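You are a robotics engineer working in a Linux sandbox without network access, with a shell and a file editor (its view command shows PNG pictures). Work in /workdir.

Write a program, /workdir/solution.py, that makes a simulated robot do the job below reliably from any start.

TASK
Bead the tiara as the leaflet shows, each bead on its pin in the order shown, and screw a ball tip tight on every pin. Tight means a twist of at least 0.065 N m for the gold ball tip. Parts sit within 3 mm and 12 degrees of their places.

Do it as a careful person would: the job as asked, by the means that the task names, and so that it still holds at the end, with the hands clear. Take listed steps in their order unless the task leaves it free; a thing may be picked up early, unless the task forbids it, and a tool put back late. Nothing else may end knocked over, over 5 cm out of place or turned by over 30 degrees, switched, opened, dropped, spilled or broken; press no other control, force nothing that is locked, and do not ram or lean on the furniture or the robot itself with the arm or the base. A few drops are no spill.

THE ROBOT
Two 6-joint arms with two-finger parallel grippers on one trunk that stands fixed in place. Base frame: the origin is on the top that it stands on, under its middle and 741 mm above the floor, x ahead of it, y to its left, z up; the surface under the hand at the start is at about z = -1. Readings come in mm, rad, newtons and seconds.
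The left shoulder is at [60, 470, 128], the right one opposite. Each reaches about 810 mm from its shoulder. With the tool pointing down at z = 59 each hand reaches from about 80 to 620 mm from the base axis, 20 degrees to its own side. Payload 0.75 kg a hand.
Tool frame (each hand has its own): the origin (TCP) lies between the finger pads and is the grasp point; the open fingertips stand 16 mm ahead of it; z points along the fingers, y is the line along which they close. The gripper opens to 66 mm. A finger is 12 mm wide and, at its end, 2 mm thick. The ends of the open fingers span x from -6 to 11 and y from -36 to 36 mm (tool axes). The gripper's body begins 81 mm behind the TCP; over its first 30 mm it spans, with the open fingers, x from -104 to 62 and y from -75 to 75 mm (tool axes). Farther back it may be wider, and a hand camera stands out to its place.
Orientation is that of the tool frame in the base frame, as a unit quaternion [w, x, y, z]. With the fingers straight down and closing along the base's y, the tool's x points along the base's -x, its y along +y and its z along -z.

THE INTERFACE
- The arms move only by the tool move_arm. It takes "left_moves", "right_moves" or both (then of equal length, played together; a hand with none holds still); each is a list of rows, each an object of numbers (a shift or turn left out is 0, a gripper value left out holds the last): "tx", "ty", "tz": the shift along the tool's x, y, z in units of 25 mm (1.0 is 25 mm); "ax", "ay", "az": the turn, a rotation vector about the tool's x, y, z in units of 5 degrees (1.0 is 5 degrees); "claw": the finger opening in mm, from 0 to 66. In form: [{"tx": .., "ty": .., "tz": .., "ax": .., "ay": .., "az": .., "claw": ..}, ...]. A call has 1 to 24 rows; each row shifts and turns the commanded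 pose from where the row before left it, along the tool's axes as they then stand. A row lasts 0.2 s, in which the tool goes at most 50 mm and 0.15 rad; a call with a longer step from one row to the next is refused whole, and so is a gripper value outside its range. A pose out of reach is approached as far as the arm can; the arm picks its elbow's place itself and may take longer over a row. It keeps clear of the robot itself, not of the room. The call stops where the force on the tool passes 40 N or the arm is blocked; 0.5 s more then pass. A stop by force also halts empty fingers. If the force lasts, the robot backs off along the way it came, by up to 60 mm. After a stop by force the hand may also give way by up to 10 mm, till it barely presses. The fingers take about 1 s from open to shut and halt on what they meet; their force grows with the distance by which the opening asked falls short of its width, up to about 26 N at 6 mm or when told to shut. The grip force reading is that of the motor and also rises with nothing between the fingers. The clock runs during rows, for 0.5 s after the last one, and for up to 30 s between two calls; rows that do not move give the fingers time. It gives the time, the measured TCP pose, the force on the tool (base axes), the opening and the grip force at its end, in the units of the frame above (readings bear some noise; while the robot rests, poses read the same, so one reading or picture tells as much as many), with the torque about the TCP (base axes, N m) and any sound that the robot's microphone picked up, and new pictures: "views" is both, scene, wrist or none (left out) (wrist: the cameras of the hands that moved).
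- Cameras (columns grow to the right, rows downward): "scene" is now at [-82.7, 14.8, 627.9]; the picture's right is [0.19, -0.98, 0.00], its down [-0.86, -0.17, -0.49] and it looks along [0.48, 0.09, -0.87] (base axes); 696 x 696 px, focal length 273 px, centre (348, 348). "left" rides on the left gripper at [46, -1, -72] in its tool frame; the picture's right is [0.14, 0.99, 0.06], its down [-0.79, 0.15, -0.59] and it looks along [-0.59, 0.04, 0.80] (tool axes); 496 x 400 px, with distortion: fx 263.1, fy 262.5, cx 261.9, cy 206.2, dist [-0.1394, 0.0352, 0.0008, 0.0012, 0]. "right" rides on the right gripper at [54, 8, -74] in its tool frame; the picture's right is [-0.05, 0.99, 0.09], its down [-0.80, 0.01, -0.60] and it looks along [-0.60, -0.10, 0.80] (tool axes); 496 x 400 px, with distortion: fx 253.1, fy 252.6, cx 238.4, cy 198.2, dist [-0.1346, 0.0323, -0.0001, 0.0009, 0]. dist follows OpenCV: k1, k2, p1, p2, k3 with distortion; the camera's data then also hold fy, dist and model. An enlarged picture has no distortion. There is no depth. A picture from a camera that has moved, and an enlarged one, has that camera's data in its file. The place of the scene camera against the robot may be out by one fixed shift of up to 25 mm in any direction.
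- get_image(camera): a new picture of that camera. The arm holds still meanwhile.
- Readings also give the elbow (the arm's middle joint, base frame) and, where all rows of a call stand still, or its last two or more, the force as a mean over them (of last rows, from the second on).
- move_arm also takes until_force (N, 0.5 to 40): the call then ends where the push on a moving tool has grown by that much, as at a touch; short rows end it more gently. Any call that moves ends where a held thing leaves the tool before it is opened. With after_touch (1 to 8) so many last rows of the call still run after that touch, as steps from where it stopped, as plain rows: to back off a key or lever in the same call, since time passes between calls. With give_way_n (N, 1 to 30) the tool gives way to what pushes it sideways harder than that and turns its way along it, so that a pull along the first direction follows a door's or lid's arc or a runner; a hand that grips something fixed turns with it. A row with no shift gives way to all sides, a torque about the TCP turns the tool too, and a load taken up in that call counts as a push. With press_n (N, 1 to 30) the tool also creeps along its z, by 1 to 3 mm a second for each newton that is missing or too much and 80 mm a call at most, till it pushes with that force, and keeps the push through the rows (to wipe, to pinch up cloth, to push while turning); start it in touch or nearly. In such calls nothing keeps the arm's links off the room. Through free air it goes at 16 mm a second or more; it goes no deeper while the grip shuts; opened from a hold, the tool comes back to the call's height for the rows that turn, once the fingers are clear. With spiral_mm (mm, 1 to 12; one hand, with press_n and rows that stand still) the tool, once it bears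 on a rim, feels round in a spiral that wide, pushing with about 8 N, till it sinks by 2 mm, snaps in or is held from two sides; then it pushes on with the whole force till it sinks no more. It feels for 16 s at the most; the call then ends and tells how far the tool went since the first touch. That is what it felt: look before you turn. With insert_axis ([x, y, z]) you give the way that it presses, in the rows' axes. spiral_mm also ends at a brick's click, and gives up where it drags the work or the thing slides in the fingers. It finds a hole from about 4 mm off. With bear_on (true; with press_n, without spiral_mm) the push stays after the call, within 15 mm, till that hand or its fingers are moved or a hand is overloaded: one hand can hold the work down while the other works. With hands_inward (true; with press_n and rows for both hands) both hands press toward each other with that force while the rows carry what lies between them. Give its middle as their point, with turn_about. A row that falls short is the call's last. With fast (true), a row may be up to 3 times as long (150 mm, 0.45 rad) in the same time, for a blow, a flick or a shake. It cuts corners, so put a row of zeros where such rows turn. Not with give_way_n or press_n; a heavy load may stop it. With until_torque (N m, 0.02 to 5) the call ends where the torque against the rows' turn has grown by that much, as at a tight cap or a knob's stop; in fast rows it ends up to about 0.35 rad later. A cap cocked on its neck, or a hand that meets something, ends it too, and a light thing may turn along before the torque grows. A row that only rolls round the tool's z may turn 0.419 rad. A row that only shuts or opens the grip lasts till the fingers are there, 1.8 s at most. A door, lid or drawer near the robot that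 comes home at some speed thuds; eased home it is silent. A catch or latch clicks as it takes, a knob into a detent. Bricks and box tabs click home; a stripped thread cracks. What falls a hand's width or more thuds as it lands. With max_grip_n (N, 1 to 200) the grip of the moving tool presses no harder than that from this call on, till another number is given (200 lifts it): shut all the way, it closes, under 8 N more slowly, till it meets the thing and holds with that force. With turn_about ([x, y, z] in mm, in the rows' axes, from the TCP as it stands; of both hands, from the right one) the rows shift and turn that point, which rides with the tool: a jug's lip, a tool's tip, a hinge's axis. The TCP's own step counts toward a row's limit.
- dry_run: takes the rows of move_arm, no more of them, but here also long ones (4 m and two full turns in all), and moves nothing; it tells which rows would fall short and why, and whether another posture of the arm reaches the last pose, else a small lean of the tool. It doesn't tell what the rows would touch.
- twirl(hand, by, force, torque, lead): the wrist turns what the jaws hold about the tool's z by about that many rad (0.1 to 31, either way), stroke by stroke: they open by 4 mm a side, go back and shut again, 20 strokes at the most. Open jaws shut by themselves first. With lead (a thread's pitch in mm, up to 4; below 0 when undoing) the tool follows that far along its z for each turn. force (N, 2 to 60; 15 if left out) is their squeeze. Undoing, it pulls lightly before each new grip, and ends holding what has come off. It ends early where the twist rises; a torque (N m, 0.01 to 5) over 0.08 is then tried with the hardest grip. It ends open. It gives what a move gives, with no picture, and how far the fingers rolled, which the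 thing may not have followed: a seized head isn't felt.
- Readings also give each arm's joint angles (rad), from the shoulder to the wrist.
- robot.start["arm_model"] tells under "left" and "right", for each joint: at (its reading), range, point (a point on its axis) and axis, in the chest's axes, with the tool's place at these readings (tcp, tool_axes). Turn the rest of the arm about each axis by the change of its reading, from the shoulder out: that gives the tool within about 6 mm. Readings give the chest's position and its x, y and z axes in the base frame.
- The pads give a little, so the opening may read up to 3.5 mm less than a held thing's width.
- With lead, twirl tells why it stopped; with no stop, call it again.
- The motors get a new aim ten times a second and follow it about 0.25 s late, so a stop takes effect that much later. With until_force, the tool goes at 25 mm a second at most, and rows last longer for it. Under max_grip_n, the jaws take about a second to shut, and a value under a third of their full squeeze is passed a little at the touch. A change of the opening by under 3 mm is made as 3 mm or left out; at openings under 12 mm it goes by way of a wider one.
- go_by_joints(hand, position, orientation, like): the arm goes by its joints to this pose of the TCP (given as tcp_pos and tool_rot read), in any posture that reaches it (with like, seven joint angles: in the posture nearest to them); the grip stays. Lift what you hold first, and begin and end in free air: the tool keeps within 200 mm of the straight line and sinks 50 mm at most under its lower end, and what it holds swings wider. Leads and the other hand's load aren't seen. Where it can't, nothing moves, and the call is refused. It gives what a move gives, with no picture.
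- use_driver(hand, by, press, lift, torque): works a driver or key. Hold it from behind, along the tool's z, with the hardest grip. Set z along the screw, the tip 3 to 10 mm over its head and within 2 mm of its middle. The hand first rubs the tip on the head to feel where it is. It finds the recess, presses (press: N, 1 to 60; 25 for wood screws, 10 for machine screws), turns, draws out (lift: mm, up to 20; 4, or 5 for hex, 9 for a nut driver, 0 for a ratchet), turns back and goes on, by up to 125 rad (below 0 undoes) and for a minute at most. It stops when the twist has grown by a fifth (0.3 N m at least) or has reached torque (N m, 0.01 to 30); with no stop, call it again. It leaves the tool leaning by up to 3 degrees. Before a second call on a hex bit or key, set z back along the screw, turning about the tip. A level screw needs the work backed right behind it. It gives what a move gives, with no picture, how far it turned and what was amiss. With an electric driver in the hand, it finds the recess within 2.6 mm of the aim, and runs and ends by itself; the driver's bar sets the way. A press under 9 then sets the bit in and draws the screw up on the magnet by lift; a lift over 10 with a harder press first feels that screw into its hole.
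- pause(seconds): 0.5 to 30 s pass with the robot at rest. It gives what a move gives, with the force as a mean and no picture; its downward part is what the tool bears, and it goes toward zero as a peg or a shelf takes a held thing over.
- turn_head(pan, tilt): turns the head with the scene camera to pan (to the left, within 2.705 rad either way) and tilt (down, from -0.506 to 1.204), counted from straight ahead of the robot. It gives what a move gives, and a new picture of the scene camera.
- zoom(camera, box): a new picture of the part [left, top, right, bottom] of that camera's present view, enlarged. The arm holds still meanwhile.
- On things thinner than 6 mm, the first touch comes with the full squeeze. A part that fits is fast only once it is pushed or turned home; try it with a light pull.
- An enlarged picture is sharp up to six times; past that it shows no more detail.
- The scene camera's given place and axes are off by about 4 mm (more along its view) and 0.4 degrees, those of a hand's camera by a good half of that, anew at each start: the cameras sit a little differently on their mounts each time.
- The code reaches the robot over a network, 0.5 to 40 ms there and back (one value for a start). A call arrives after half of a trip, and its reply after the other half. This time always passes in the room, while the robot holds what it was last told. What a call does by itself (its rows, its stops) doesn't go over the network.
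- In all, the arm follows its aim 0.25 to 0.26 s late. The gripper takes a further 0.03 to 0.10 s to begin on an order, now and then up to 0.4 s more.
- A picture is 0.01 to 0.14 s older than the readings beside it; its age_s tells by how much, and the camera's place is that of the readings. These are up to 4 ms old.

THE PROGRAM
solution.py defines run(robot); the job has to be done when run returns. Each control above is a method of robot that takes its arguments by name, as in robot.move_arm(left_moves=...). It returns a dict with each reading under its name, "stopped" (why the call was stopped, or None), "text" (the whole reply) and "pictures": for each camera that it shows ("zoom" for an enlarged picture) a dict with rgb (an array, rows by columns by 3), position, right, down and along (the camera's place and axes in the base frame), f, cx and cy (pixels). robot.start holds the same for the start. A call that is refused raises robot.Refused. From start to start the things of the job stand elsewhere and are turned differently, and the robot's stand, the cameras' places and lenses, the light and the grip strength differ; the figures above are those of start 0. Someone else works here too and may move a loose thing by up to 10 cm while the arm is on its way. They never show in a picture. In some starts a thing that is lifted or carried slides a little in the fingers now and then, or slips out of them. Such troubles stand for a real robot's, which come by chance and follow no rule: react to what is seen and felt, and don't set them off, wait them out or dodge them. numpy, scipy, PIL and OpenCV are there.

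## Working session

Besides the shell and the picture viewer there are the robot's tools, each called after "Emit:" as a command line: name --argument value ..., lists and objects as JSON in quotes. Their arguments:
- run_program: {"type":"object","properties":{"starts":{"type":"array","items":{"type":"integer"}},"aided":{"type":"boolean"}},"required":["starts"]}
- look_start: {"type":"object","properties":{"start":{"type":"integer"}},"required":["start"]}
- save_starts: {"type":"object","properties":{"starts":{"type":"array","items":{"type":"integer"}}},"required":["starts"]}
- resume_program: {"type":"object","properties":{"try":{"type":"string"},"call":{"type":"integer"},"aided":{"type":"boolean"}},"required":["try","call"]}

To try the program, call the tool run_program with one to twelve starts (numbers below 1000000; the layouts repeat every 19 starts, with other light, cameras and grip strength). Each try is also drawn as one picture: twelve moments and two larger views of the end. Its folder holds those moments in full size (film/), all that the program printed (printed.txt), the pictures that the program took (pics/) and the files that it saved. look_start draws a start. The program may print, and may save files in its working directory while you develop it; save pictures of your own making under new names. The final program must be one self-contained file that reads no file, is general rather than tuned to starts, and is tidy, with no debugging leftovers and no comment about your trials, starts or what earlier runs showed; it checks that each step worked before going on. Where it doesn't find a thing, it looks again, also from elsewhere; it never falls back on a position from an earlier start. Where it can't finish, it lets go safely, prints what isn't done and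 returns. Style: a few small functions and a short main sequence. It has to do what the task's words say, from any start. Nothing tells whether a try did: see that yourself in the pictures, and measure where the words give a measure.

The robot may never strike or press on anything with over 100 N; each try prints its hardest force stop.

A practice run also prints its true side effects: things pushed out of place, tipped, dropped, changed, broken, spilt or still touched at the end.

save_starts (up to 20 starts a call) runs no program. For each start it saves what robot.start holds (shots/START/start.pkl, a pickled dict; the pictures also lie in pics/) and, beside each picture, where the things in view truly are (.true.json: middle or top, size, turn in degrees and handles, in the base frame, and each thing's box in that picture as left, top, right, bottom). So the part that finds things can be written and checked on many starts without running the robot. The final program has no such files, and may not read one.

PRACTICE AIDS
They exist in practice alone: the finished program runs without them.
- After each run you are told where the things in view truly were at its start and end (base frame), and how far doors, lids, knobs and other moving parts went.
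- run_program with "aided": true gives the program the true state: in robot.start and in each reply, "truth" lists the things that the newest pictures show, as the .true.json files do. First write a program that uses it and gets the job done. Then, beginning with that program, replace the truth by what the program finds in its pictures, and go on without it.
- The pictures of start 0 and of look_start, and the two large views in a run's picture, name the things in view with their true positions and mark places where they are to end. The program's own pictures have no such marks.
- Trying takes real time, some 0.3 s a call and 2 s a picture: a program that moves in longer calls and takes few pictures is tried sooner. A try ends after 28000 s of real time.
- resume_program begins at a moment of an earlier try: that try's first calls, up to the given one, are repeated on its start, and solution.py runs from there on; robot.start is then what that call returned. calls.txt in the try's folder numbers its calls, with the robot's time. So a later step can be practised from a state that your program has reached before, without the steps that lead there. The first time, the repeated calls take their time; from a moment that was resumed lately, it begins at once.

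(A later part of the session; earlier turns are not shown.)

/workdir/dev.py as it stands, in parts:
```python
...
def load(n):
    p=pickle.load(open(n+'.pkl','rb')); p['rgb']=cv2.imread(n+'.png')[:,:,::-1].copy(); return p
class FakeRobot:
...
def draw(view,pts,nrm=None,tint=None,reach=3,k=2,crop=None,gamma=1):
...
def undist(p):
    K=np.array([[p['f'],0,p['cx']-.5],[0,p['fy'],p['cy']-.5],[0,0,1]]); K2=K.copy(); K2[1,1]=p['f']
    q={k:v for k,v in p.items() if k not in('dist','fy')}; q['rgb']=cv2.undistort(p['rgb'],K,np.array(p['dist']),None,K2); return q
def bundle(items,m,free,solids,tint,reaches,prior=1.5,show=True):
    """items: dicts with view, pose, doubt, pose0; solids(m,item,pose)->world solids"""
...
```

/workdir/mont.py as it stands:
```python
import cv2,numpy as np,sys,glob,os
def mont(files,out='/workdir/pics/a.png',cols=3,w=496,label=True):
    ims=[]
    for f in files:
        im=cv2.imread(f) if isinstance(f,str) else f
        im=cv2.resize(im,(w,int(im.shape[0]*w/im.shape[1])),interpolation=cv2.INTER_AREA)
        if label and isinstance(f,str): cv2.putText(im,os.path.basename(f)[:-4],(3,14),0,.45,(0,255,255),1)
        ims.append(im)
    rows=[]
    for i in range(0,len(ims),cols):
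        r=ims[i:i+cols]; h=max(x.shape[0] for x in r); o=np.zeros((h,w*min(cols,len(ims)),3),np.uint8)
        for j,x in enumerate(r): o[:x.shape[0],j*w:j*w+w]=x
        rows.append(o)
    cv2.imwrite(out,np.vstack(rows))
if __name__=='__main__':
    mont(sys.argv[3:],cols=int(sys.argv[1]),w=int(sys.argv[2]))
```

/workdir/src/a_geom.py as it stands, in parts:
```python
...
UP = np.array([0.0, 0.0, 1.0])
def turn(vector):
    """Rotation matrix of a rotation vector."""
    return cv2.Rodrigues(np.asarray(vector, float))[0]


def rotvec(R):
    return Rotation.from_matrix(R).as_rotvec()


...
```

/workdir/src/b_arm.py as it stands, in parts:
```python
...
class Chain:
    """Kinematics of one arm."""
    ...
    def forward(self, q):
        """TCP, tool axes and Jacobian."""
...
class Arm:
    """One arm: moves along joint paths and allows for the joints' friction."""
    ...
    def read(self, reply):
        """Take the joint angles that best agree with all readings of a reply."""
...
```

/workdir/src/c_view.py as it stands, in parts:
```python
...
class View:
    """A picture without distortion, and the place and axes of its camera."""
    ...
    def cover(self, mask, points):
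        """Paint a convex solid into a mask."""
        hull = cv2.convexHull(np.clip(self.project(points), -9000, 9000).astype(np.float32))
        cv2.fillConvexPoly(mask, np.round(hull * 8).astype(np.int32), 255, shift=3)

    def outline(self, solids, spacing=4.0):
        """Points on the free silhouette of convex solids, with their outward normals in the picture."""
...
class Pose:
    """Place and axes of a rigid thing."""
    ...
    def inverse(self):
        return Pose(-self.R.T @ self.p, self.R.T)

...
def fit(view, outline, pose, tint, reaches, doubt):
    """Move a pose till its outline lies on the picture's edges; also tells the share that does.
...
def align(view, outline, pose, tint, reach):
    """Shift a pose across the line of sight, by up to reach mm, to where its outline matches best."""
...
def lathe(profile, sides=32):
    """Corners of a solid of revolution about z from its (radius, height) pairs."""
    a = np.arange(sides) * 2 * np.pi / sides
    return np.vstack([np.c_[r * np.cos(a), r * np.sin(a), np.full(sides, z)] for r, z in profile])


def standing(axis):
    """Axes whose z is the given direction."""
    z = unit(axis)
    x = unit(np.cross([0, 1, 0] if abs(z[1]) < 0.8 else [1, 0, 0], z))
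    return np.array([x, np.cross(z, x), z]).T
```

View /workdir/pics/a.png

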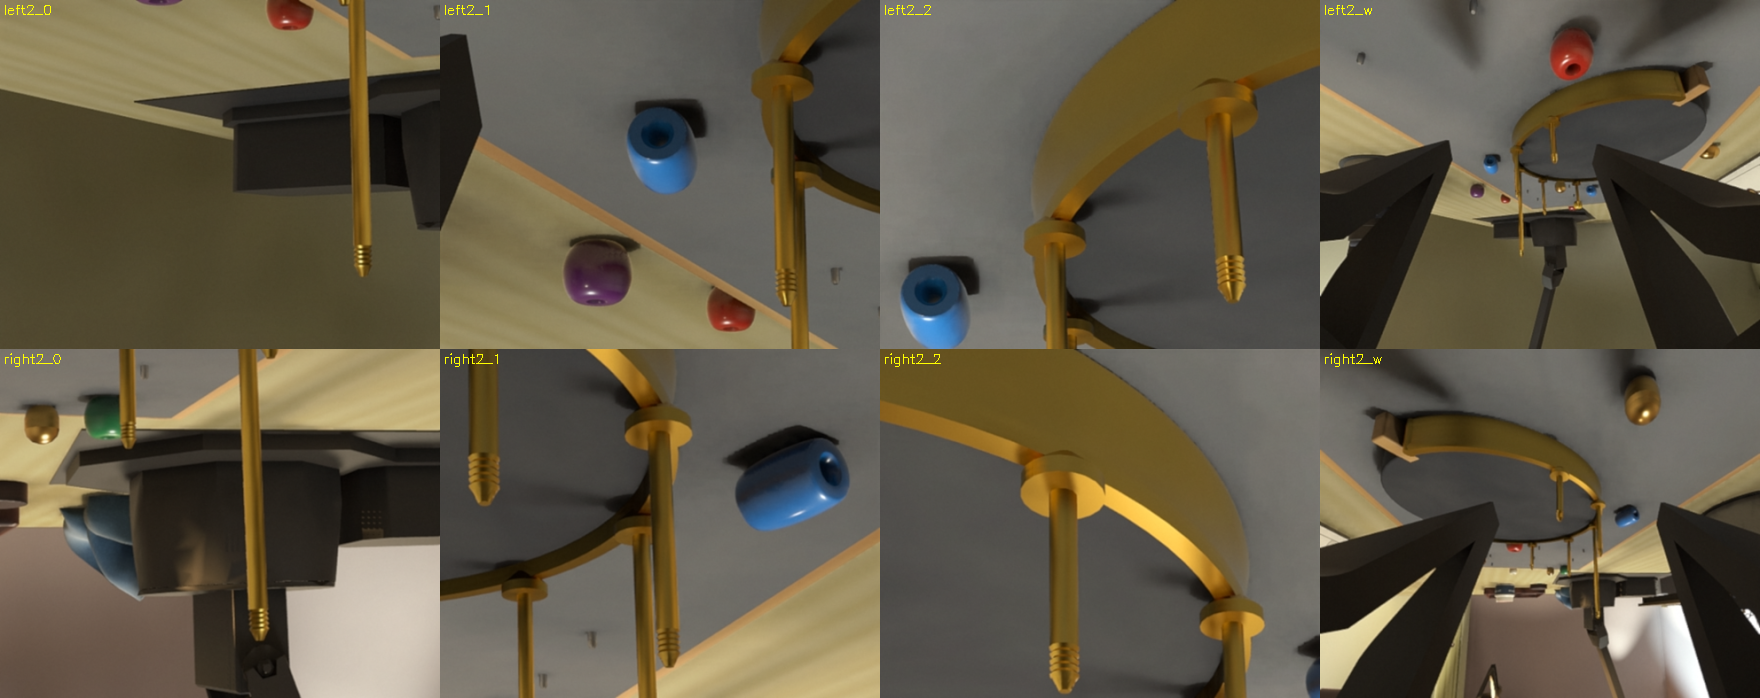

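```bash
cd /workdir && cat > cal_t2.py <<'EOF'
from dev import *
FINGER=np.array([[8.2,0,14.9],[8.2,1.7,14.9],[-1.6,0,14.9],[-1.6,1.7,14.9],[15.4,3,-20],[15.4,16.5,-20],[-13.5,3.1,-20],[-13.5,16.5,-20]])
def fingers(w,shape=FINGER): return [(shape+[0,w/2,0])*[1,s,1] for s in(1,-1)]
LONG=np.vstack([FINGER[:4],FINGER[:4]+(FINGER[4:]-FINGER[:4])*2])
LOBE=np.array([[x,y,z] for x in(-24,32) for y in(5,45) for z in(-36,-55)],float)
DARK=(-.33,-.33,-.33,.1); GOLD=(.6,.3,-.9,.15)
def caleye(A,pic):
    v=View(pic,A.eye,A.eye_axes)
    def ol(P):
        p,n=v.outline([P(f-A.eye) for f in fingers(A.width)]); k=p[:,2]>-12; return p[k],n[k]
    P,sh=fit(v,ol,Pose(A.eye,np.eye(3)),DARK,[12,12,8,6,4,3,2],(3,.001)); d=P.p-A.eye; A.eye=A.eye-d; return d,sh
def handview(A,pic):
    p,R,_=A.chain.forward(pic['q']); v=View(pic,p+R@A.eye,R@A.eye_axes); T=Pose(p,R)
    for sh in(LONG,LOBE):
        for f in fingers(pic['width'],sh): v.cover(v.hidden,T(f))
    v.hidden=cv2.dilate(v.hidden,np.ones((7,7),np.uint8)); return v
m=dict(R=68,t=4,H=15,rc=5,hc=17.5,hb=15,rp=1.6,h0=91,h1=52,h2=41.5,a1=34.1,a2=68.2,cone=2.5,rt=.7,z0=0)
def solids(m,it,P):
    out=[]; s=it['s']; eye=it['pose'].inverse()(it['view'].origin)/s
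    for a,h in((0,m['h0']),(m['a1'],m['h1']),(-m['a1'],m['h1']),(m['a2'],m['h2']),(-m['a2'],m['h2'])):
        c=np.array([-np.cos(np.radians(a)),np.sin(np.radians(a)),0])*m['R']
        out+=[lathe([(m['rc'],m['hc']),(m['rc'],m['hb'])],20)+c, lathe([(m['rp'],m['hc']),(m['rp'],h-m['cone']),(m['rt'],h)],12)+c]
    A=np.radians(np.linspace(-120,120,31))
    for a,b in zip(A,A[1:]):
        n=np.array([-np.cos((a+b)/2),np.sin((a+b)/2),0]); f=(eye@n)>70
        out.append(np.array([[-np.cos(t)*r,np.sin(t)*r,z] for t in(a,b) for r,z in[(m['R']-m['t']/2,m['H']),(m['R']+m['t']/2,m['H']),(m['R']+m['t']/2,m['z0']) if f else (m['R'],m['H'])]]))
    return [P(x*s) for x in out]
if __name__=='__main__':
    R=FakeRobot('runs/011_start2/start.pkl'); arms={s:Arm(R,s) for s in('left','right')}
    for s,A in arms.items(): print(caleye(A,undist(R.start['pictures'][s])))
    items=[]
    for f in sorted(glob.glob('runs/011_start2/[lr]*.png'))+sorted(glob.glob('runs/012_start2/*_w.png'))+sorted(glob.glob('runs/012_start2/*2_[012].png')):
        pic=load(f[:-4]); v=handview(arms[pic['side']],pic); P=Pose([239,-10,11],turn(UP*np.radians(-6)))
        it=dict(view=v,pose=P,s=1.01,doubt=(20,.1),name=f,pic=pic); it['ol']=lambda P,it=it:it['view'].outline(solids(m,it,P))
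        if f[-5] in '012' and '012_' in f:
            P=[i for i in items if i['name']==f[:-5]+'w.png'][0]['pose']; it['pose']=P; it['k']=3; it['doubt']=(.3,.003); sh=0
        else:
            P=align(v,it['ol'],P,GOLD,30); it['pose']=P; P,sh=fit(v,it['ol'],P,GOLD,[8,8,8,6,4,4,3,2],(20,.1))
        it['pose']=it['pose0']=P; items.append(it)
        if sh<.45: print(f,round(sh,2),P.p,np.degrees(rotvec(P.R)))
    free=[k for k in m if k not in('R','z0')]
    use=[it for it in items if '012_' in it['name'] or 'b' not in it['name'][-6:]]
    print(bundle(use,m,free,solids,GOLD,[4,3,3,2,2]))
    for it in items: it['pose'],it['share']=fit(it['view'],it['ol'],it['pose'],GOLD,[3,2,2],it['doubt'])
    pickle.dump((m,[dict(name=it['name'],q=it['pic']['q'],side=it['pic']['side'],lag=it['pic'].get('lag'),p=it['pose'].p,R=it['pose'].R,share=it['share'],origin=it['view'].origin,axes=it['view'].axes) for it in items],{s:(A.eye,A.eye_axes) for s,A in arms.items()}),open('fit2.pkl','wb'))
    for it in items: print(it['name'][-12:],round(it['share'],2),it['pose'].p,np.degrees(rotvec(it['pose'].R)))
    mont([draw(it['view'],*it['ol'](it['pose']),GOLD) for it in items[-8:]+items[:1]],cols=3,w=600)
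EOF
time python3 cal_t2.py
```

```text
(array([0.5 , 1.37, 1.23]), np.float64(0.9590621316231127))
(array([-0.56,  0.78, -2.35]), np.float64(0.8817485567003412))
runs/011_start2/left13.png 0.45 [240.8  -20.94  13.37] [-0.21 -0.18 -1.3 ]
runs/011_start2/right12.png 0.38 [258.93  -7.75  17.05] [ 1.49  2.36 -3.99]
runs/011_start2/right13.png 0.43 [253.26 -14.26  11.89] [-1.2   0.35 -4.02]
runs/011_start2/right14.png 0.44 [251.6  -31.52   5.59] [-1.09 -0.75 -3.34]
runs/011_start2/right16.png 0.39 [253.47 -17.47   5.83] [ 2.85 -1.   -2.83]
runs/012_start2/left2_0.png 0 [257.8  -11.68  12.74] [0.   3.08 0.28]
runs/012_start2/left2_1.png 0 [257.8  -11.68  12.74] [0.   3.08 0.28]
runs/012_start2/left2_2.png 0 [257.8  -11.68  12.74] [0.   3.08 0.28]
runs/012_start2/right2_0.png 0 [238.81  -6.25  18.35] [ 0.99 -1.71 -0.29]
runs/012_start2/right2_1.png 0 [238.81  -6.25  18.35] [ 0.99 -1.71 -0.29]
runs/012_start2/right2_2.png 0 [238.81  -6.25  18.35] [ 0.99 -1.71 -0.29]
{'t': 4.32, 'H': 14.79, 'rc': 4.75, 'hc': 18.06, 'hb': 14.74, 'rp': 1.55, 'h0': 91.0, 'h1': 52.17, 'h2': 41.73, 'a1': 33.95, 'a2': 68.11, 'cone': 2.65, 'rt': 0.96} 0.6
{'t': 4.43, 'H': 14.69, 'rc': 4.69, 'hc': 18.46, 'hb': 14.67, 'rp': 1.55, 'h0': 90.87, 'h1': 52.3, 'h2': 41.88, 'a1': 33.89, 'a2': 68.1, 'cone': 2.3, 'rt': 0.97} 0.66
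{'t': 4.51, 'H': 14.61, 'rc': 4.68, 'hc': 18.5, 'hb': 14.63, 'rp': 1.55, 'h0': 90.89, 'h1': 52.4, 'h2': 41.97, 'a1': 33.86, 'a2': 68.13, 'cone': 2.11, 'rt': 0.94} 0.68
{'t': 4.5, 'H': 14.64, 'rc': 4.69, 'hc': 18.52, 'hb': 14.67, 'rp': 1.55, 'h0': 90.83, 'h1': 52.48, 'h2': 42.05, 'a1': 33.85, 'a2': 68.13, 'cone': 1.98, 'rt': 0.85} 0.69
{'t': 4.51, 'H': 14.64, 'rc': 4.69, 'hc': 18.52, 'hb': 14.68, 'rp': 1.55, 'h0': 90.69, 'h1': 52.55, 'h2': 42.13, 'a1': 33.85, 'a2': 68.13, 'cone': 1.87, 'rt': 0.77} 0.69
{'t': np.float64(0.04), 'H': np.float64(0.06), 'rc': np.float64(0.03), 'hc': np.float64(0.07), 'hb': np.float64(0.12), 'rp': np.float64(0.01), 'h0': np.float64(0.29), 'h1': np.float64(0.15), 'h2': np.float64(0.12), 'a1': np.float64(0.05), 'a2': np.float64(0.05), 'cone': np.float64(0.2), 'rt': np.float64(0.09)}
2/left00.png 0.8 [242.72 -27.63  12.49] [-3.49  2.31 -1.29]
2/left01.png 0.71 [234.44 -27.51   8.76] [-3.96  2.81 -1.8 ]
2/left02.png 0.78 [242.3  -23.25  13.46] [-2.62  2.48 -0.5 ]
left02b0.png 0.79 [242.18 -23.17  13.28] [-2.51  2.56 -0.58]
left02b1.png 0.79 [242.69 -22.95  13.39] [-2.4   2.4  -0.56]
left02b2.png 0.78 [242.51 -23.08  13.32] [-2.66  2.57 -0.65]
2/left03.png 0.73 [234.9  -11.57   8.84] [-0.64  3.34 -2.43]
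2/left04.png 0.79 [250.47 -25.62  16.64] [-2.34  1.91 -0.28]
2/left05.png 0.64 [239.49 -13.34   6.57] [-1.1   1.23 -2.38]
left05b0.png 0.64 [239.67 -13.86   6.88] [-0.8   1.07 -2.25]
left05b1.png 0.65 [239.22 -13.63   6.35] [-1.11  1.16 -2.45]
left05b2.png 0.62 [239.76 -13.34   6.93] [-0.89  1.12 -2.28]
2/left06.png 0.59 [229.04 -28.32   3.05] [-3.12  0.9  -3.03]
2/left07.png 0.7 [239.79 -17.94   7.5 ] [-2.48  2.44 -1.49]
2/left08.png 0.74 [238.97 -14.32   8.44] [-0.91  1.83 -1.64]
2/left09.png 0.65 [243.32 -17.23  10.24] [-0.73  1.18 -2.31]
2/left10.png 0.78 [240.64 -16.26   7.35] [-0.71  0.94 -2.5 ]
2/left11.png 0.78 [245.49 -20.77  12.23] [-2.14  2.08 -0.54]
2/left12.png 0.8 [240.47 -13.3    5.74] [-1.56  1.23 -1.46]
2/left13.png 0.51 [240.28 -21.25  12.21] [-0.85 -0.62 -0.38]
2/left14.png 0.81 [238.   -12.24   5.65] [-1.21  1.32 -1.72]
2/left15.png 0.81 [236.86 -14.31  11.09] [-0.71  3.17 -1.1 ]
2/left16.png 0.81 [228.79 -11.54   2.05] [-1.08  2.12 -1.84]
2/left17.png 0.8 [244.25 -16.52   9.61] [-1.92  1.21 -0.81]
2/left18.png 0.61 [226.45 -11.2    9.01] [ 0.13  3.76 -1.75]
2/left19.png 0.56 [234.49 -25.15  18.03] [-2.79  5.26 -2.61]
/right00.png 0.69 [244.67  -1.78  13.99] [ 2.08 -0.91 -2.14]
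/right01.png 0.76 [232.21  -9.63  16.12] [1.68 2.59 0.29]
/right02.png 0.67 [253.28 -11.21  13.12] [ 0.09 -1.66  0.17]
ight02b0.png 0.6 [253.6  -11.22  13.56] [ 0.8   1.39 -2.98]
ight02b1.png 0.65 [253.09 -11.37  13.08] [ 0.07 -1.61  0.12]
ight02b2.png 0.55 [253.14 -11.64  13.66] [-0.31  0.01 -4.  ]
/right03.png 0.75 [243.26  -0.33  13.8 ] [-0.53  4.29 -0.3 ]
/right04.png 0.77 [230.85 -14.91  12.52] [0.6  2.33 0.54]
/right05.png 0.82 [254.88 -19.45  14.11] [-2.49 -0.14 -0.  ]
ight05b0.png 0.81 [254.96 -19.78  14.42] [-2.39  0.11 -0.08]
ight05b1.png 0.83 [254.93 -18.81  13.95] [-2.43 -0.18  0.14]
ight05b2.png 0.8 [254.69 -19.3   14.04] [-2.44 -0.09 -0.02]
/right06.png 0.74 [236.76  -6.35  11.7 ] [-0.05 -0.57  0.29]
/right07.png 0.61 [258.24 -22.78  12.76] [-0.94  0.03 -0.66]
/right08.png 0.68 [251.94 -19.38   9.31] [-1.27 -1.89 -0.4 ]
/right09.png 0.75 [254.24  -4.27  12.36] [ 1.71 -0.57 -1.67]
/right10.png 0.59 [246.97  -2.51  13.67] [ 3.05 -0.09 -6.77]
/right11.png 0.72 [229.46 -18.86   6.59] [-1.8   0.24 -0.18]
/right12.png 0.53 [257.65  -7.49  17.81] [ 1.24  3.4  -2.42]
/right13.png 0.53 [252.98 -14.05  11.53] [-0.55 -1.17 -3.71]
/right14.png 0.49 [251.27 -31.53   7.06] [-3.07 -1.54 -1.76]
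/right15.png 0.81 [249.06  -1.62  15.4 ] [ 1.56 -0.5   0.29]
/right16.png 0.48 [252.77 -17.64   7.26] [ 2.52  0.08 -1.63]
/right17.png 0.49 [245.81 -27.48   0.22] [ 0.34  0.34 -0.55]
/right18.png 0.77 [243.91  -3.88  10.79] [ 0.75 -1.54  0.39]
/right19.png 0.64 [253.04  -5.15  14.06] [ 0.52 -2.52 -4.11]
/left2_w.png 0.7 [257.95 -11.98  12.94] [-0.2   2.91  0.42]
right2_w.png 0.7 [238.89  -5.99  18.54] [ 1.14 -1.79 -0.25]
/left2_0.png 0.73 [257.7  -11.63  12.69] [-0.01  3.04  0.26]
/left2_1.png 0.5 [257.69 -11.98  13.17] [0.09 2.88 0.32]
/left2_2.png 0.54 [257.96 -11.86  12.98] [0.02 3.06 0.62]
right2_0.png 0.59 [238.86  -6.46  18.36] [ 1.09 -1.91 -0.49]
right2_1.png 0.55 [238.87  -6.03  18.77] [ 0.99 -2.04 -0.3 ]
right2_2.png 0.61 [239.14  -5.95  18.64] [ 1.15 -1.9  -0.61]
real	0m29.148s
user	0m28.968s
sys	0m0.583s
```

View /workdir/pics/a.png

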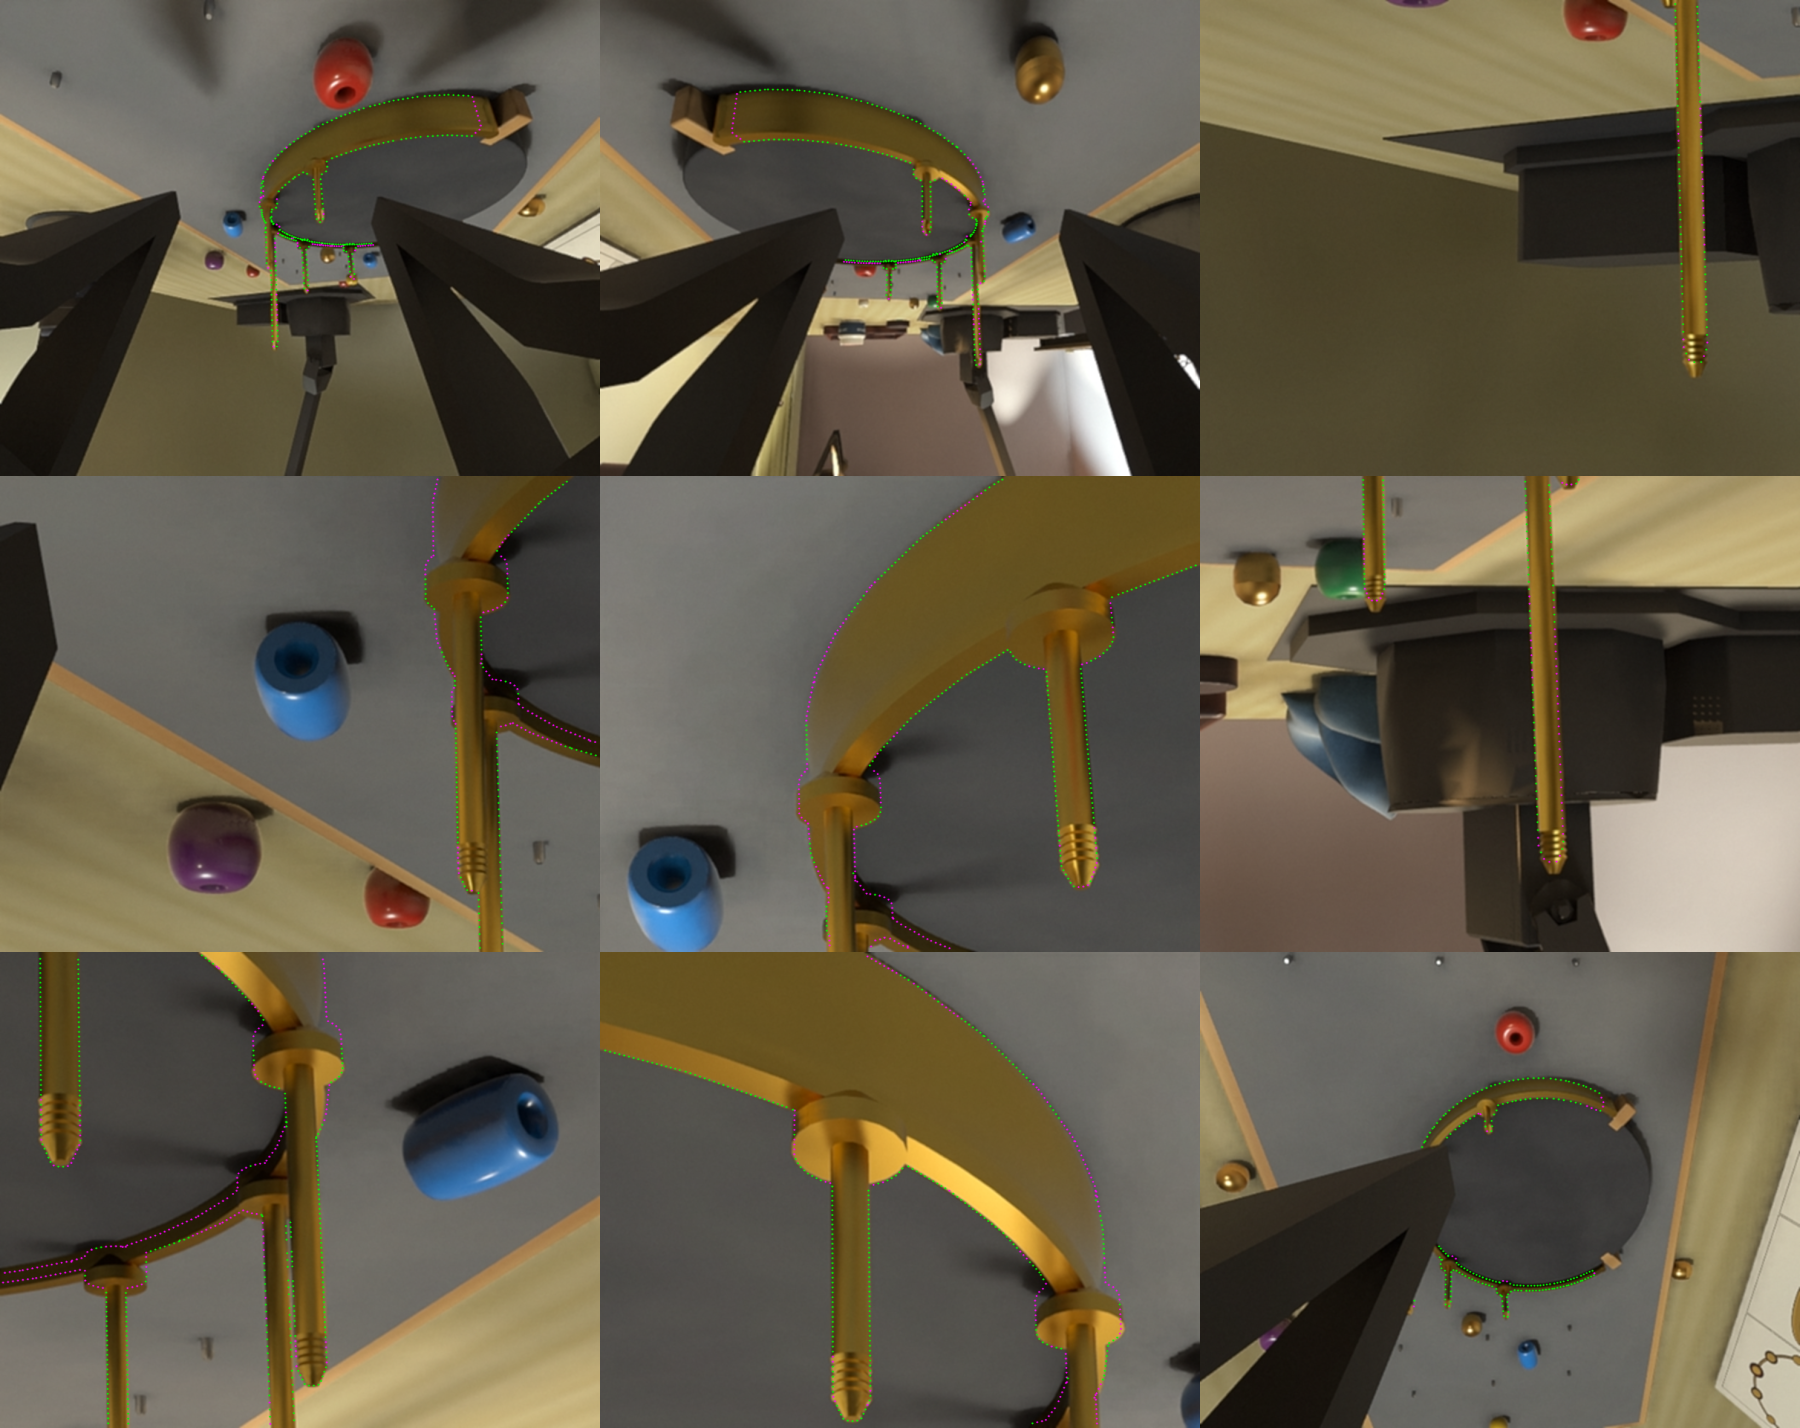

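```bash
cd /workdir && cat > an6.py <<'EOF'
from dev import *
m,items,eyes=pickle.load(open('fit2.pkl','rb')); R=FakeRobot('runs/011_start2/start.pkl'); ch={s:Chain(R.start,s) for s in('left','right')}
items=[i for i in items if i['share']>.6 and i['name'][-6] not in 'b' and not('012_' in i['name'] and 'w' not in i['name'])]
def grav(c,q):
    # lever arms of hand weight about each joint
    p,Rm,J=c.forward(q); com=p-Rm[:,2]*110
    Jc=J[:3]+np.cross(J[3:].T,com-p).T
    return -Jc[2]/300
for it in items:
    c=ch[it['side']]; p,Rm,_=c.forward(it['q']); it['T']=Pose(p,Rm).inverse()*Pose(it['p'],it['R']); it['g']=grav(c,it['q'])
names={'off':6,'grav':6,'gain':6,'toolp':3,'toolr':3,'basep':3,'baser':3}
def run(use):
    n=sum(names[k] for k in use)
    def un(x):
        d={k:np.zeros(v) for k,v in names.items()}; i=0
        for k in use: d[k]=x[i:i+names[k]]; i+=names[k]
        return d
    def res(x,full=False):
        W=Pose(x[:3]+[239,-10,11],turn(UP*(x[3]/57.3+np.radians(-6)))); s=1+x[4]/100; D={'left':un(x[5:5+n]),'right':un(x[5+n:])}; r=[]
        for it in items:
            d=D[it['side']]; c=ch[it['side']]; p,Rm,_=c.forward(it['q']+np.radians(d['off']+d['grav']*it['g']+d['gain']*(it['q']-c.at)))
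            B=Pose(c.points[1],np.eye(3)); T=B*Pose(d['basep'],turn(np.radians(d['baser'])))*B.inverse()*Pose(p,Rm)*Pose(d['toolp'],turn(np.radians(d['toolr'])))
            e=eyes[it['side']][0]; E=T*Pose(e+(it['T'].p-e)*s,it['T'].R)
            r.append(np.r_[(E([-30,0,20])-W([-30,0,20]))/.5,np.degrees(rotvec(E.R@W.R.T))/.3])
        r=np.array(r)
        if full: return r,W,s,D
        return np.r_[r.ravel(),x[:3]/.7,x[3]/.5,x[4]/3,x[5:]/4]
    o=least_squares(res,np.zeros(5+2*n),loss='soft_l1',f_scale=2); r,W,s,D=res(o.x,True)
    print(use,'median abs',np.median(abs(r),0)*([.5]*3+[.3]*3),'scale',round(s,4),W.p,o.x[3])
    for sd in D: print('   ',sd,{k:D[sd][k] for k in use})
    return r
run(['off']); run(['off','grav']); run(['off','toolp']); run(['off','grav','toolp']); run(['off','grav','toolp','toolr']); run(['off','grav','basep','baser']);run(['off','grav','gain']); r=run(['off','grav','gain','toolp','toolr','basep','baser'])
EOF
time python3 an6.py
```

```text
['off'] median abs [0.22 0.33 0.46 0.3  0.59 0.39] scale 0.9893 [245.31  -9.13  10.45] -0.04002119993255918
    left {'off': array([ 0.5 ,  0.05, -0.14, -2.73,  0.89, -4.35])}
    right {'off': array([ 0.83,  0.71, -0.13, -0.51, -1.75,  6.75])}
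['off', 'grav'] median abs [0.24 0.37 0.34 0.3  0.51 0.39] scale 0.9894 [244.93  -9.01  10.65] -0.03769964070528686
    left {'off': array([ 0.49,  0.14,  0.98, -2.67,  1.  , -4.36]), 'grav': array([-0.  , -0.06, -1.2 ,  0.17,  1.85, -0.  ])}
    right {'off': array([ 0.91,  0.46, -0.78, -0.58, -1.81,  6.8 ]), 'grav': array([ 0.  ,  0.11,  0.75, -0.53, -1.17, -0.01])}
['off', 'toolp'] median abs [0.27 0.36 0.38 0.36 0.49 0.35] scale 0.9896 [244.41  -9.13  10.48] 0.08210398402484123
    left {'off': array([ 0.6 ,  0.25, -0.28, -2.73,  0.96, -4.09]), 'toolp': array([ 0.3 , -0.69, -1.08])}
    right {'off': array([ 0.89,  0.32,  0.16, -0.49, -1.84,  6.67]), 'toolp': array([-0.3 , -0.26,  1.55])}
['off', 'grav', 'toolp'] median abs [0.23 0.31 0.37 0.33 0.51 0.36] scale 0.9892 [242.89  -9.51  10.54] 0.1448527627954122
    left {'off': array([ 0.75,  0.17,  0.7 , -2.69,  1.05, -3.88]), 'grav': array([-0.  ,  0.03, -1.08,  0.12,  2.93, -0.01]), 'toolp': array([ 0.36, -1.11, -0.2 ])}
    right {'off': array([ 1.04, -0.32,  0.21, -0.49, -1.9 ,  6.74]), 'grav': array([-0.  ,  0.3 ,  0.2 ,  0.35,  0.04, -0.02]), 'toolp': array([-0.23, -0.17,  1.95])}
['off', 'grav', 'toolp', 'toolr'] median abs [0.2  0.19 0.41 0.33 0.27 0.34] scale 0.9893 [243.17  -9.79  10.82] 0.1974580864363621
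    left {'off': array([ 0.88, -0.32,  0.32, -2.91,  0.81, -1.85]), 'grav': array([ 0.  ,  0.19, -0.45, -0.22,  2.33, -0.  ]), 'toolp': array([-0.03,  0.35, -0.01]), 'toolr': array([0.53, 0.08, 1.85])}
    right {'off': array([ 0.96, -0.42,  0.34, -0.45, -1.89,  3.33]), 'grav': array([-0.  ,  0.31,  0.12,  0.37,  0.11, -0.01]), 'toolp': array([-0.25,  0.45,  2.06]), 'toolr': array([0.28, 0.  , 3.33])}
['off', 'grav', 'basep', 'baser'] median abs [0.22 0.37 0.35 0.28 0.28 0.31] scale 0.9893 [239.32 -10.08  11.02] -0.08239437995439065
    left {'off': array([ 0.18, -0.2 ,  0.2 , -3.03,  0.82, -4.46]), 'grav': array([-0.  ,  0.12, -0.46, -0.22,  0.82, -0.  ]), 'basep': array([-7.97, -1.25,  2.95]), 'baser': array([ 0.19,  0.69, -0.18])}
    right {'off': array([ 0.3 , -3.7 ,  1.07, -0.3 , -1.57,  6.76]), 'grav': array([ 0.  ,  0.75, -0.2 , -0.41, -0.62, -0.01]), 'basep': array([-5.38,  4.21, -3.69]), 'baser': array([-2.12,  0.25,  0.3 ])}
['off', 'grav', 'gain'] median abs [0.22 0.29 0.29 0.23 0.34 0.3 ] scale 0.9894 [244.29 -10.26  10.88] -0.005099340010996559
    left {'off': array([ 0.52,  0.86, -0.88, -2.53,  1.31, -4.21]), 'grav': array([ 0.  , -0.15, -0.27,  1.35, -0.28, -0.  ]), 'gain': array([-0.12,  0.67,  0.52,  0.32, -0.12,  0.02])}
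    right {'off': array([ 1.25,  0.17, -0.87, -0.74, -1.91,  6.9 ]), 'grav': array([ 0.  , -0.04,  1.39, -0.2 , -0.06, -0.01]), 'gain': array([-0.33,  0.26, -0.03, -0.03,  0.43, -0.1 ])}
['off', 'grav', 'gain', 'toolp', 'toolr', 'basep', 'baser'] median abs [0.21 0.18 0.27 0.32 0.22 0.24] scale 0.995 [239.31 -10.09  10.97] 0.06251164448808909
    left {'off': array([ 0.33, -0.87, -1.07, -2.96,  1.11, -1.99]), 'grav': array([ 0.  ,  0.3 , -0.11,  1.07,  1.02, -0.  ]), 'gain': array([-0.07,  0.29,  0.5 ,  0.51,  0.1 ,  0.01]), 'toolp': array([ 0.35,  0.46, -0.21]), 'toolr': array([0.39, 0.03, 2.  ]), 'basep': array([-6.5 ,  1.39,  2.52]), 'baser': array([ 0.93,  0.64, -0.33])}
    right {'off': array([ 0.39, -3.65,  0.53, -0.27, -1.42,  3.3 ]), 'grav': array([-0.  ,  0.75, -0.28,  0.71, -0.88, -0.01]), 'gain': array([-0.33,  0.02,  0.36,  0.48,  0.18, -0.02]), 'toolp': array([-0.01, -0.22, -0.43]), 'toolr': array([0.09, 0.03, 3.3 ]), 'basep': array([-6.34,  1.45, -1.6 ]), 'baser': array([-2.59,  0.41,  0.39])}
real	0m22.549s
user	0m27.663s
sys	0m0.056s
```

```bash
cd /workdir && python3 mont.py 5 350 runs/009_start1/P?.png runs/009_start3/P?.png runs/009_start7/P?.png runs/008_start1/leftP?.png; python3 - <<'EOF'
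exec(open('/workdir/dev.py').read())
for f in sorted(glob.glob('runs/009*/P?.png')+glob.glob('runs/008*/leftP?.png')):
    p=load(f[:-4]); t=p.get('truth'); print(f[5:-4],p.get('side'),t and (t['name'],t['centre'],t['yaw'],t['tilt']))
EOF
```

```text
008_start1/leftP0 left ('white bead', [201.0, 278.0, 8.0], 62.0, 0)
008_start1/leftP1 left ('long blue bead', [336.0, 237.0, 8.0], 61.0, 90)
008_start1/leftP2 left ('white bead', [361.0, 179.0, 8.0], 135.0, 0)
008_start1/leftP3 left ('white bead', [264.0, 381.0, -3.0], -177.0, 0)
008_start1/leftP4 left ('long blue bead', [191.0, 216.0, 8.0], -5.0, 90)
008_start1/leftP5 left ('gold ball tip', [148.0, 207.0, -2.0], 13.0, 0)
009_start1/P0 left ('long blue bead', [336.0, 237.0, 8.0], 61.0, 90)
009_start1/P1 left ('white bead', [361.0, 179.0, 8.0], 135.0, 0)
009_start1/P2 left ('gold ball tip', [148.0, 207.0, -2.0], 13.0, 0)
009_start1/P3 right ('red bead', [339.0, -224.0, -1.0], 33.0, 0)
009_start1/P4 right ('gold ball tip', [190.0, -215.0, -3.0], -40.0, 83)
009_start1/P5 right ('gold ball tip', [190.0, -215.0, -3.0], -40.0, 83)
009_start1/P6 right ('gold ball tip', [190.0, -215.0, -3.0], -40.0, 83)
009_start1/P7 right ('gold ball tip', [190.0, -215.0, -3.0], -40.0, 83)
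009_start3/P0 left ('red bead', [260.0, 246.0, 20.0], 150.0, 0)
009_start3/P1 left ('long blue bead', [199.0, 257.0, 18.0], 11.0, 90)
009_start3/P2 left ('gold ball tip', [338.0, 203.0, 19.0], 50.0, 0)
009_start3/P3 right ('large purple bead', [109.0, -334.0, 10.0], 14.0, 111)
009_start3/P4 right ('large purple bead', [109.0, -334.0, 10.0], 14.0, 111)
009_start3/P5 right ('white bead', [317.0, -268.0, 18.0], 68.0, 0)
009_start7/P0 left ('large purple bead', [182.0, 174.0, 10.0], -50.0, 0)
009_start7/P1 left ('white bead', [304.0, 219.0, 7.0], 25.0, 0)
009_start7/P2 left ('red bead', [86.0, 156.0, -2.0], 174.0, 0)
009_start7/P3 left ('long blue bead', [285.0, 245.0, 7.0], -31.0, 90)
009_start7/P4 left ('gold ball tip', [288.0, 178.0, 8.0], 75.0, 0)
```

View /workdir/pics/a.png

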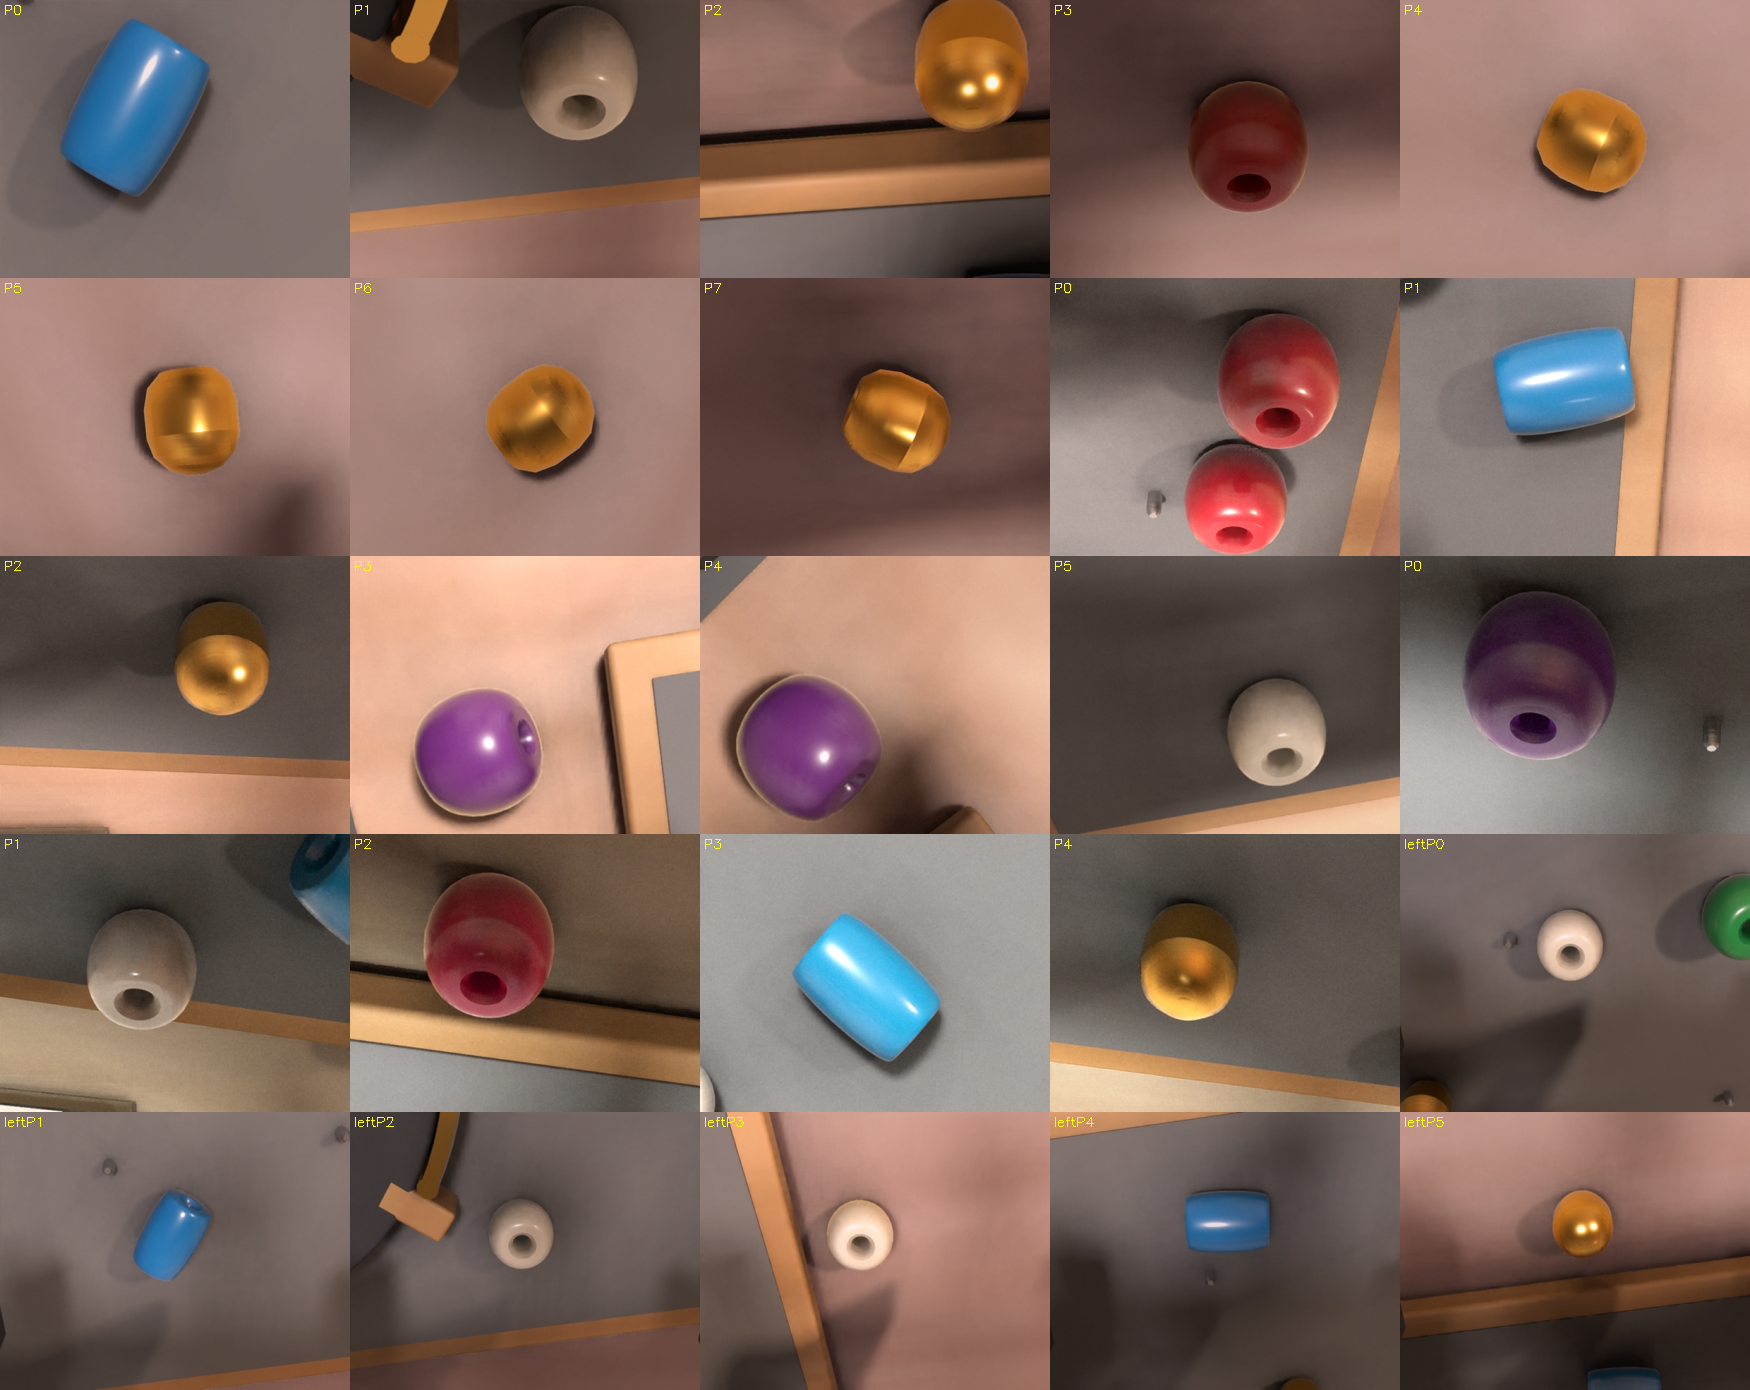

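```bash
cd /workdir && cat > cal_parts.py <<'EOF'
from dev import *
import sys
TINT=dict(red=(.7,-.5,-.2,.15),blue=(-.7,.1,.6,.15),purple=(.2,-.7,.5,.15),gold=(.6,.3,-.9,.15),white=(0,.05,.25,.3))
S={'1':.951,'3':1.044,'7':.96}
NOM=dict(purple=(22,19),red=(18,16),white=(15.3,13),blue=(14,19),gold=(14,15.5))
def prof(m):
    if 'g0' in m: return [(m['g0'],-7.5),(m['g1'],m['z1']),(m['g2'],m['z2']),(7,m['z3']),(m['g4'],m['z4']),(m['g5'],m['z5']),(m['g6'],m['z6'])]
    h=m['h']/2; half=[(m['r1'],.4*h),(m['r2'],.7*h),(m['r3'],.9*h),(m['r4'],h)]
    return [(m['R'],0)]+half+[(r,-z) for r,z in half]
def solids(m,it,P): return [P(lathe(prof(m),32)*it['s'])]
ims=[]
for kind in NOM:
    D,H=NOM[kind]; R=D/2; e=.72 if kind=='blue' else .58
    m=dict(R=R,h=H,**{f'r{i+1}':R*np.sqrt(1-(1-e*e)*t*t) for i,t in enumerate((.4,.7,.9,1))}) if kind!='gold' else dict(g0=4.25,g1=6.3,z1=-4.3,g2=6.9,z2=-1.5,z3=2,g4=6,z4=5,g5=3.6,z5=7.2,g6=1,z6=8.1)
    items=[]
    for f in sorted(glob.glob('runs/009*/P?.png')+glob.glob('runs/008*/leftP?.png')):
        p=load(f[:-4]); t=p['truth']
        if kind not in t['name']: continue
        v=View(p); it=dict(view=v,s=S[f.split('start')[1][0]],name=f); ol=lambda P,it=it:it['view'].outline(solids(m,it,P)); it['ol']=ol
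        c=np.array(t['centre'],float); tl=np.radians(t['tilt']); best=[]
        P0=align(v,ol,Pose(c,np.eye(3)),TINT[kind],16)
        for az in ([0] if t['tilt']==0 else np.radians(np.arange(0,360,30))):
            P=Pose(P0.p,standing([np.sin(tl)*np.cos(az),np.sin(tl)*np.sin(az),np.cos(tl)]))
            P,sh=fit(v,ol,P,TINT[kind],[20,14,10,8,5,4,3],(15,.1 if t['tilt'] else .03)); best.append((sh,az,P))
        sh,az,P=max(best,key=lambda b:b[0]); it.update(pose=P,pose0=P,doubt=(15,.1 if t['tilt'] else .04)); items.append(it)
        print(f,t['tilt'],t['yaw'],round(np.degrees(np.arctan2(P.R[1,2],P.R[0,2]))),round(sh,2),P.p-c)
    bundle(items,m,[k for k in m if k!='R'],solids,TINT[kind],[5,4,3,3,2,2,2,2],prior=.3,show=False)
    print(kind,{k:round(float(x),2) for k,x in m.items()},[round(float(it['share']),2) for it in items])
    ims+=[draw(it['view'],*it['ol'](it['pose']),TINT[kind],crop=1.25) for it in items]
mont(ims,cols=6,w=290)
EOF
python3 cal_parts.py
```

```text
runs/009_start3/P3.png 111 14.0 91 0.44 [ 9.35 -9.68 -1.11]
runs/009_start3/P4.png 111 14.0 -90 0.38 [13.7   0.32 -0.48]
runs/009_start7/P0.png 0 -50.0 77 0.39 [-0.03 -4.92 -3.28]
purple {'R': 11.0, 'h': 19.05, 'r1': 10.6, 'r2': 9.37, 'r3': 7.79, 'r4': 6.69} [0.58, 0.55, 0.6]
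runs/009_start1/P3.png 0 33.0 1 0.56 [-2.07  2.81  3.22]
runs/009_start3/P0.png 0 150.0 3 0.42 [-10.13   7.63   0.92]
runs/009_start7/P2.png 0 174.0 27 0.51 [-3.27 -4.96 -1.35]
red {'R': 9.0, 'h': 16.17, 'r1': 8.58, 'r2': 7.6, 'r3': 6.26, 'r4': 5.3} [0.84, 0.57, 0.72]
runs/008_start1/leftP0.png 0 62.0 14 0.71 [-11.08  -1.79   9.04]
runs/008_start1/leftP2.png 0 135.0 86 0.59 [-8.93 -1.47  9.72]
runs/008_start1/leftP3.png 0 -177.0 59 0.76 [-8.64 -3.85  9.24]
runs/009_start1/P1.png 0 135.0 37 0.49 [-16.22   5.7    5.1 ]
runs/009_start3/P5.png 0 68.0 56 0.55 [-5.92  7.63 14.2 ]
runs/009_start7/P1.png 0 25.0 5 0.56 [-3.86 -4.22  3.21]
white {'R': 7.65, 'h': 13.25, 'r1': 7.35, 'r2': 6.69, 'r3': 5.64, 'r4': 4.45} [0.96, 0.9, 0.9, 0.82, 0.93, 0.95]
runs/008_start1/leftP1.png 90 61.0 150 0.56 [-6.43 -1.5   4.73]
runs/008_start1/leftP4.png 90 -5.0 92 0.59 [-9.87 -0.1   5.68]
runs/009_start1/P0.png 90 61.0 151 0.56 [-3.84 -5.53  9.96]
runs/009_start3/P1.png 90 11.0 27 0.17 [-9.36  0.38 -0.01]
runs/009_start7/P3.png 90 -31.0 57 0.6 [ 1.92 -0.29 -8.11]
blue {'R': 7.0, 'h': 19.21, 'r1': 6.88, 'r2': 6.57, 'r3': 6.09, 'r4': 5.44} [0.87, 0.85, 0.85, 0.2, 0.83]
runs/008_start1/leftP5.png 0 13.0 -1 0.56 [-10.12   1.06   6.13]
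runs/009_start1/P2.png 0 13.0 -30 0.37 [-12.1   10.83  -1.13]
runs/009_start1/P4.png 83 -40.0 62 0.65 [ 0.4   2.1  -2.45]
runs/009_start1/P5.png 83 -40.0 62 0.65 [-1.89  1.85 -1.96]
runs/009_start1/P6.png 83 -40.0 62 0.65 [ 1.85  0.75 -2.3 ]
runs/009_start1/P7.png 83 -40.0 62 0.56 [ 1.34  2.94 -0.07]
runs/009_start3/P2.png 0 50.0 -11 0.47 [-8.5   7.22 -0.68]
runs/009_start7/P4.png 0 75.0 46 0.53 [ 1.63 -4.61 -2.94]
gold {'g0': 4.52, 'g1': 6.29, 'z1': -4.96, 'g2': 6.98, 'z2': -2.55, 'z3': 2.05, 'g4': 6.32, 'z4': 4.67, 'g5': 4.08, 'z5': 7.06, 'g6': 1.48, 'z6': 7.97} [0.8, 0.65, 0.89, 0.88, 0.88, 0.81, 0.72, 0.8]
```

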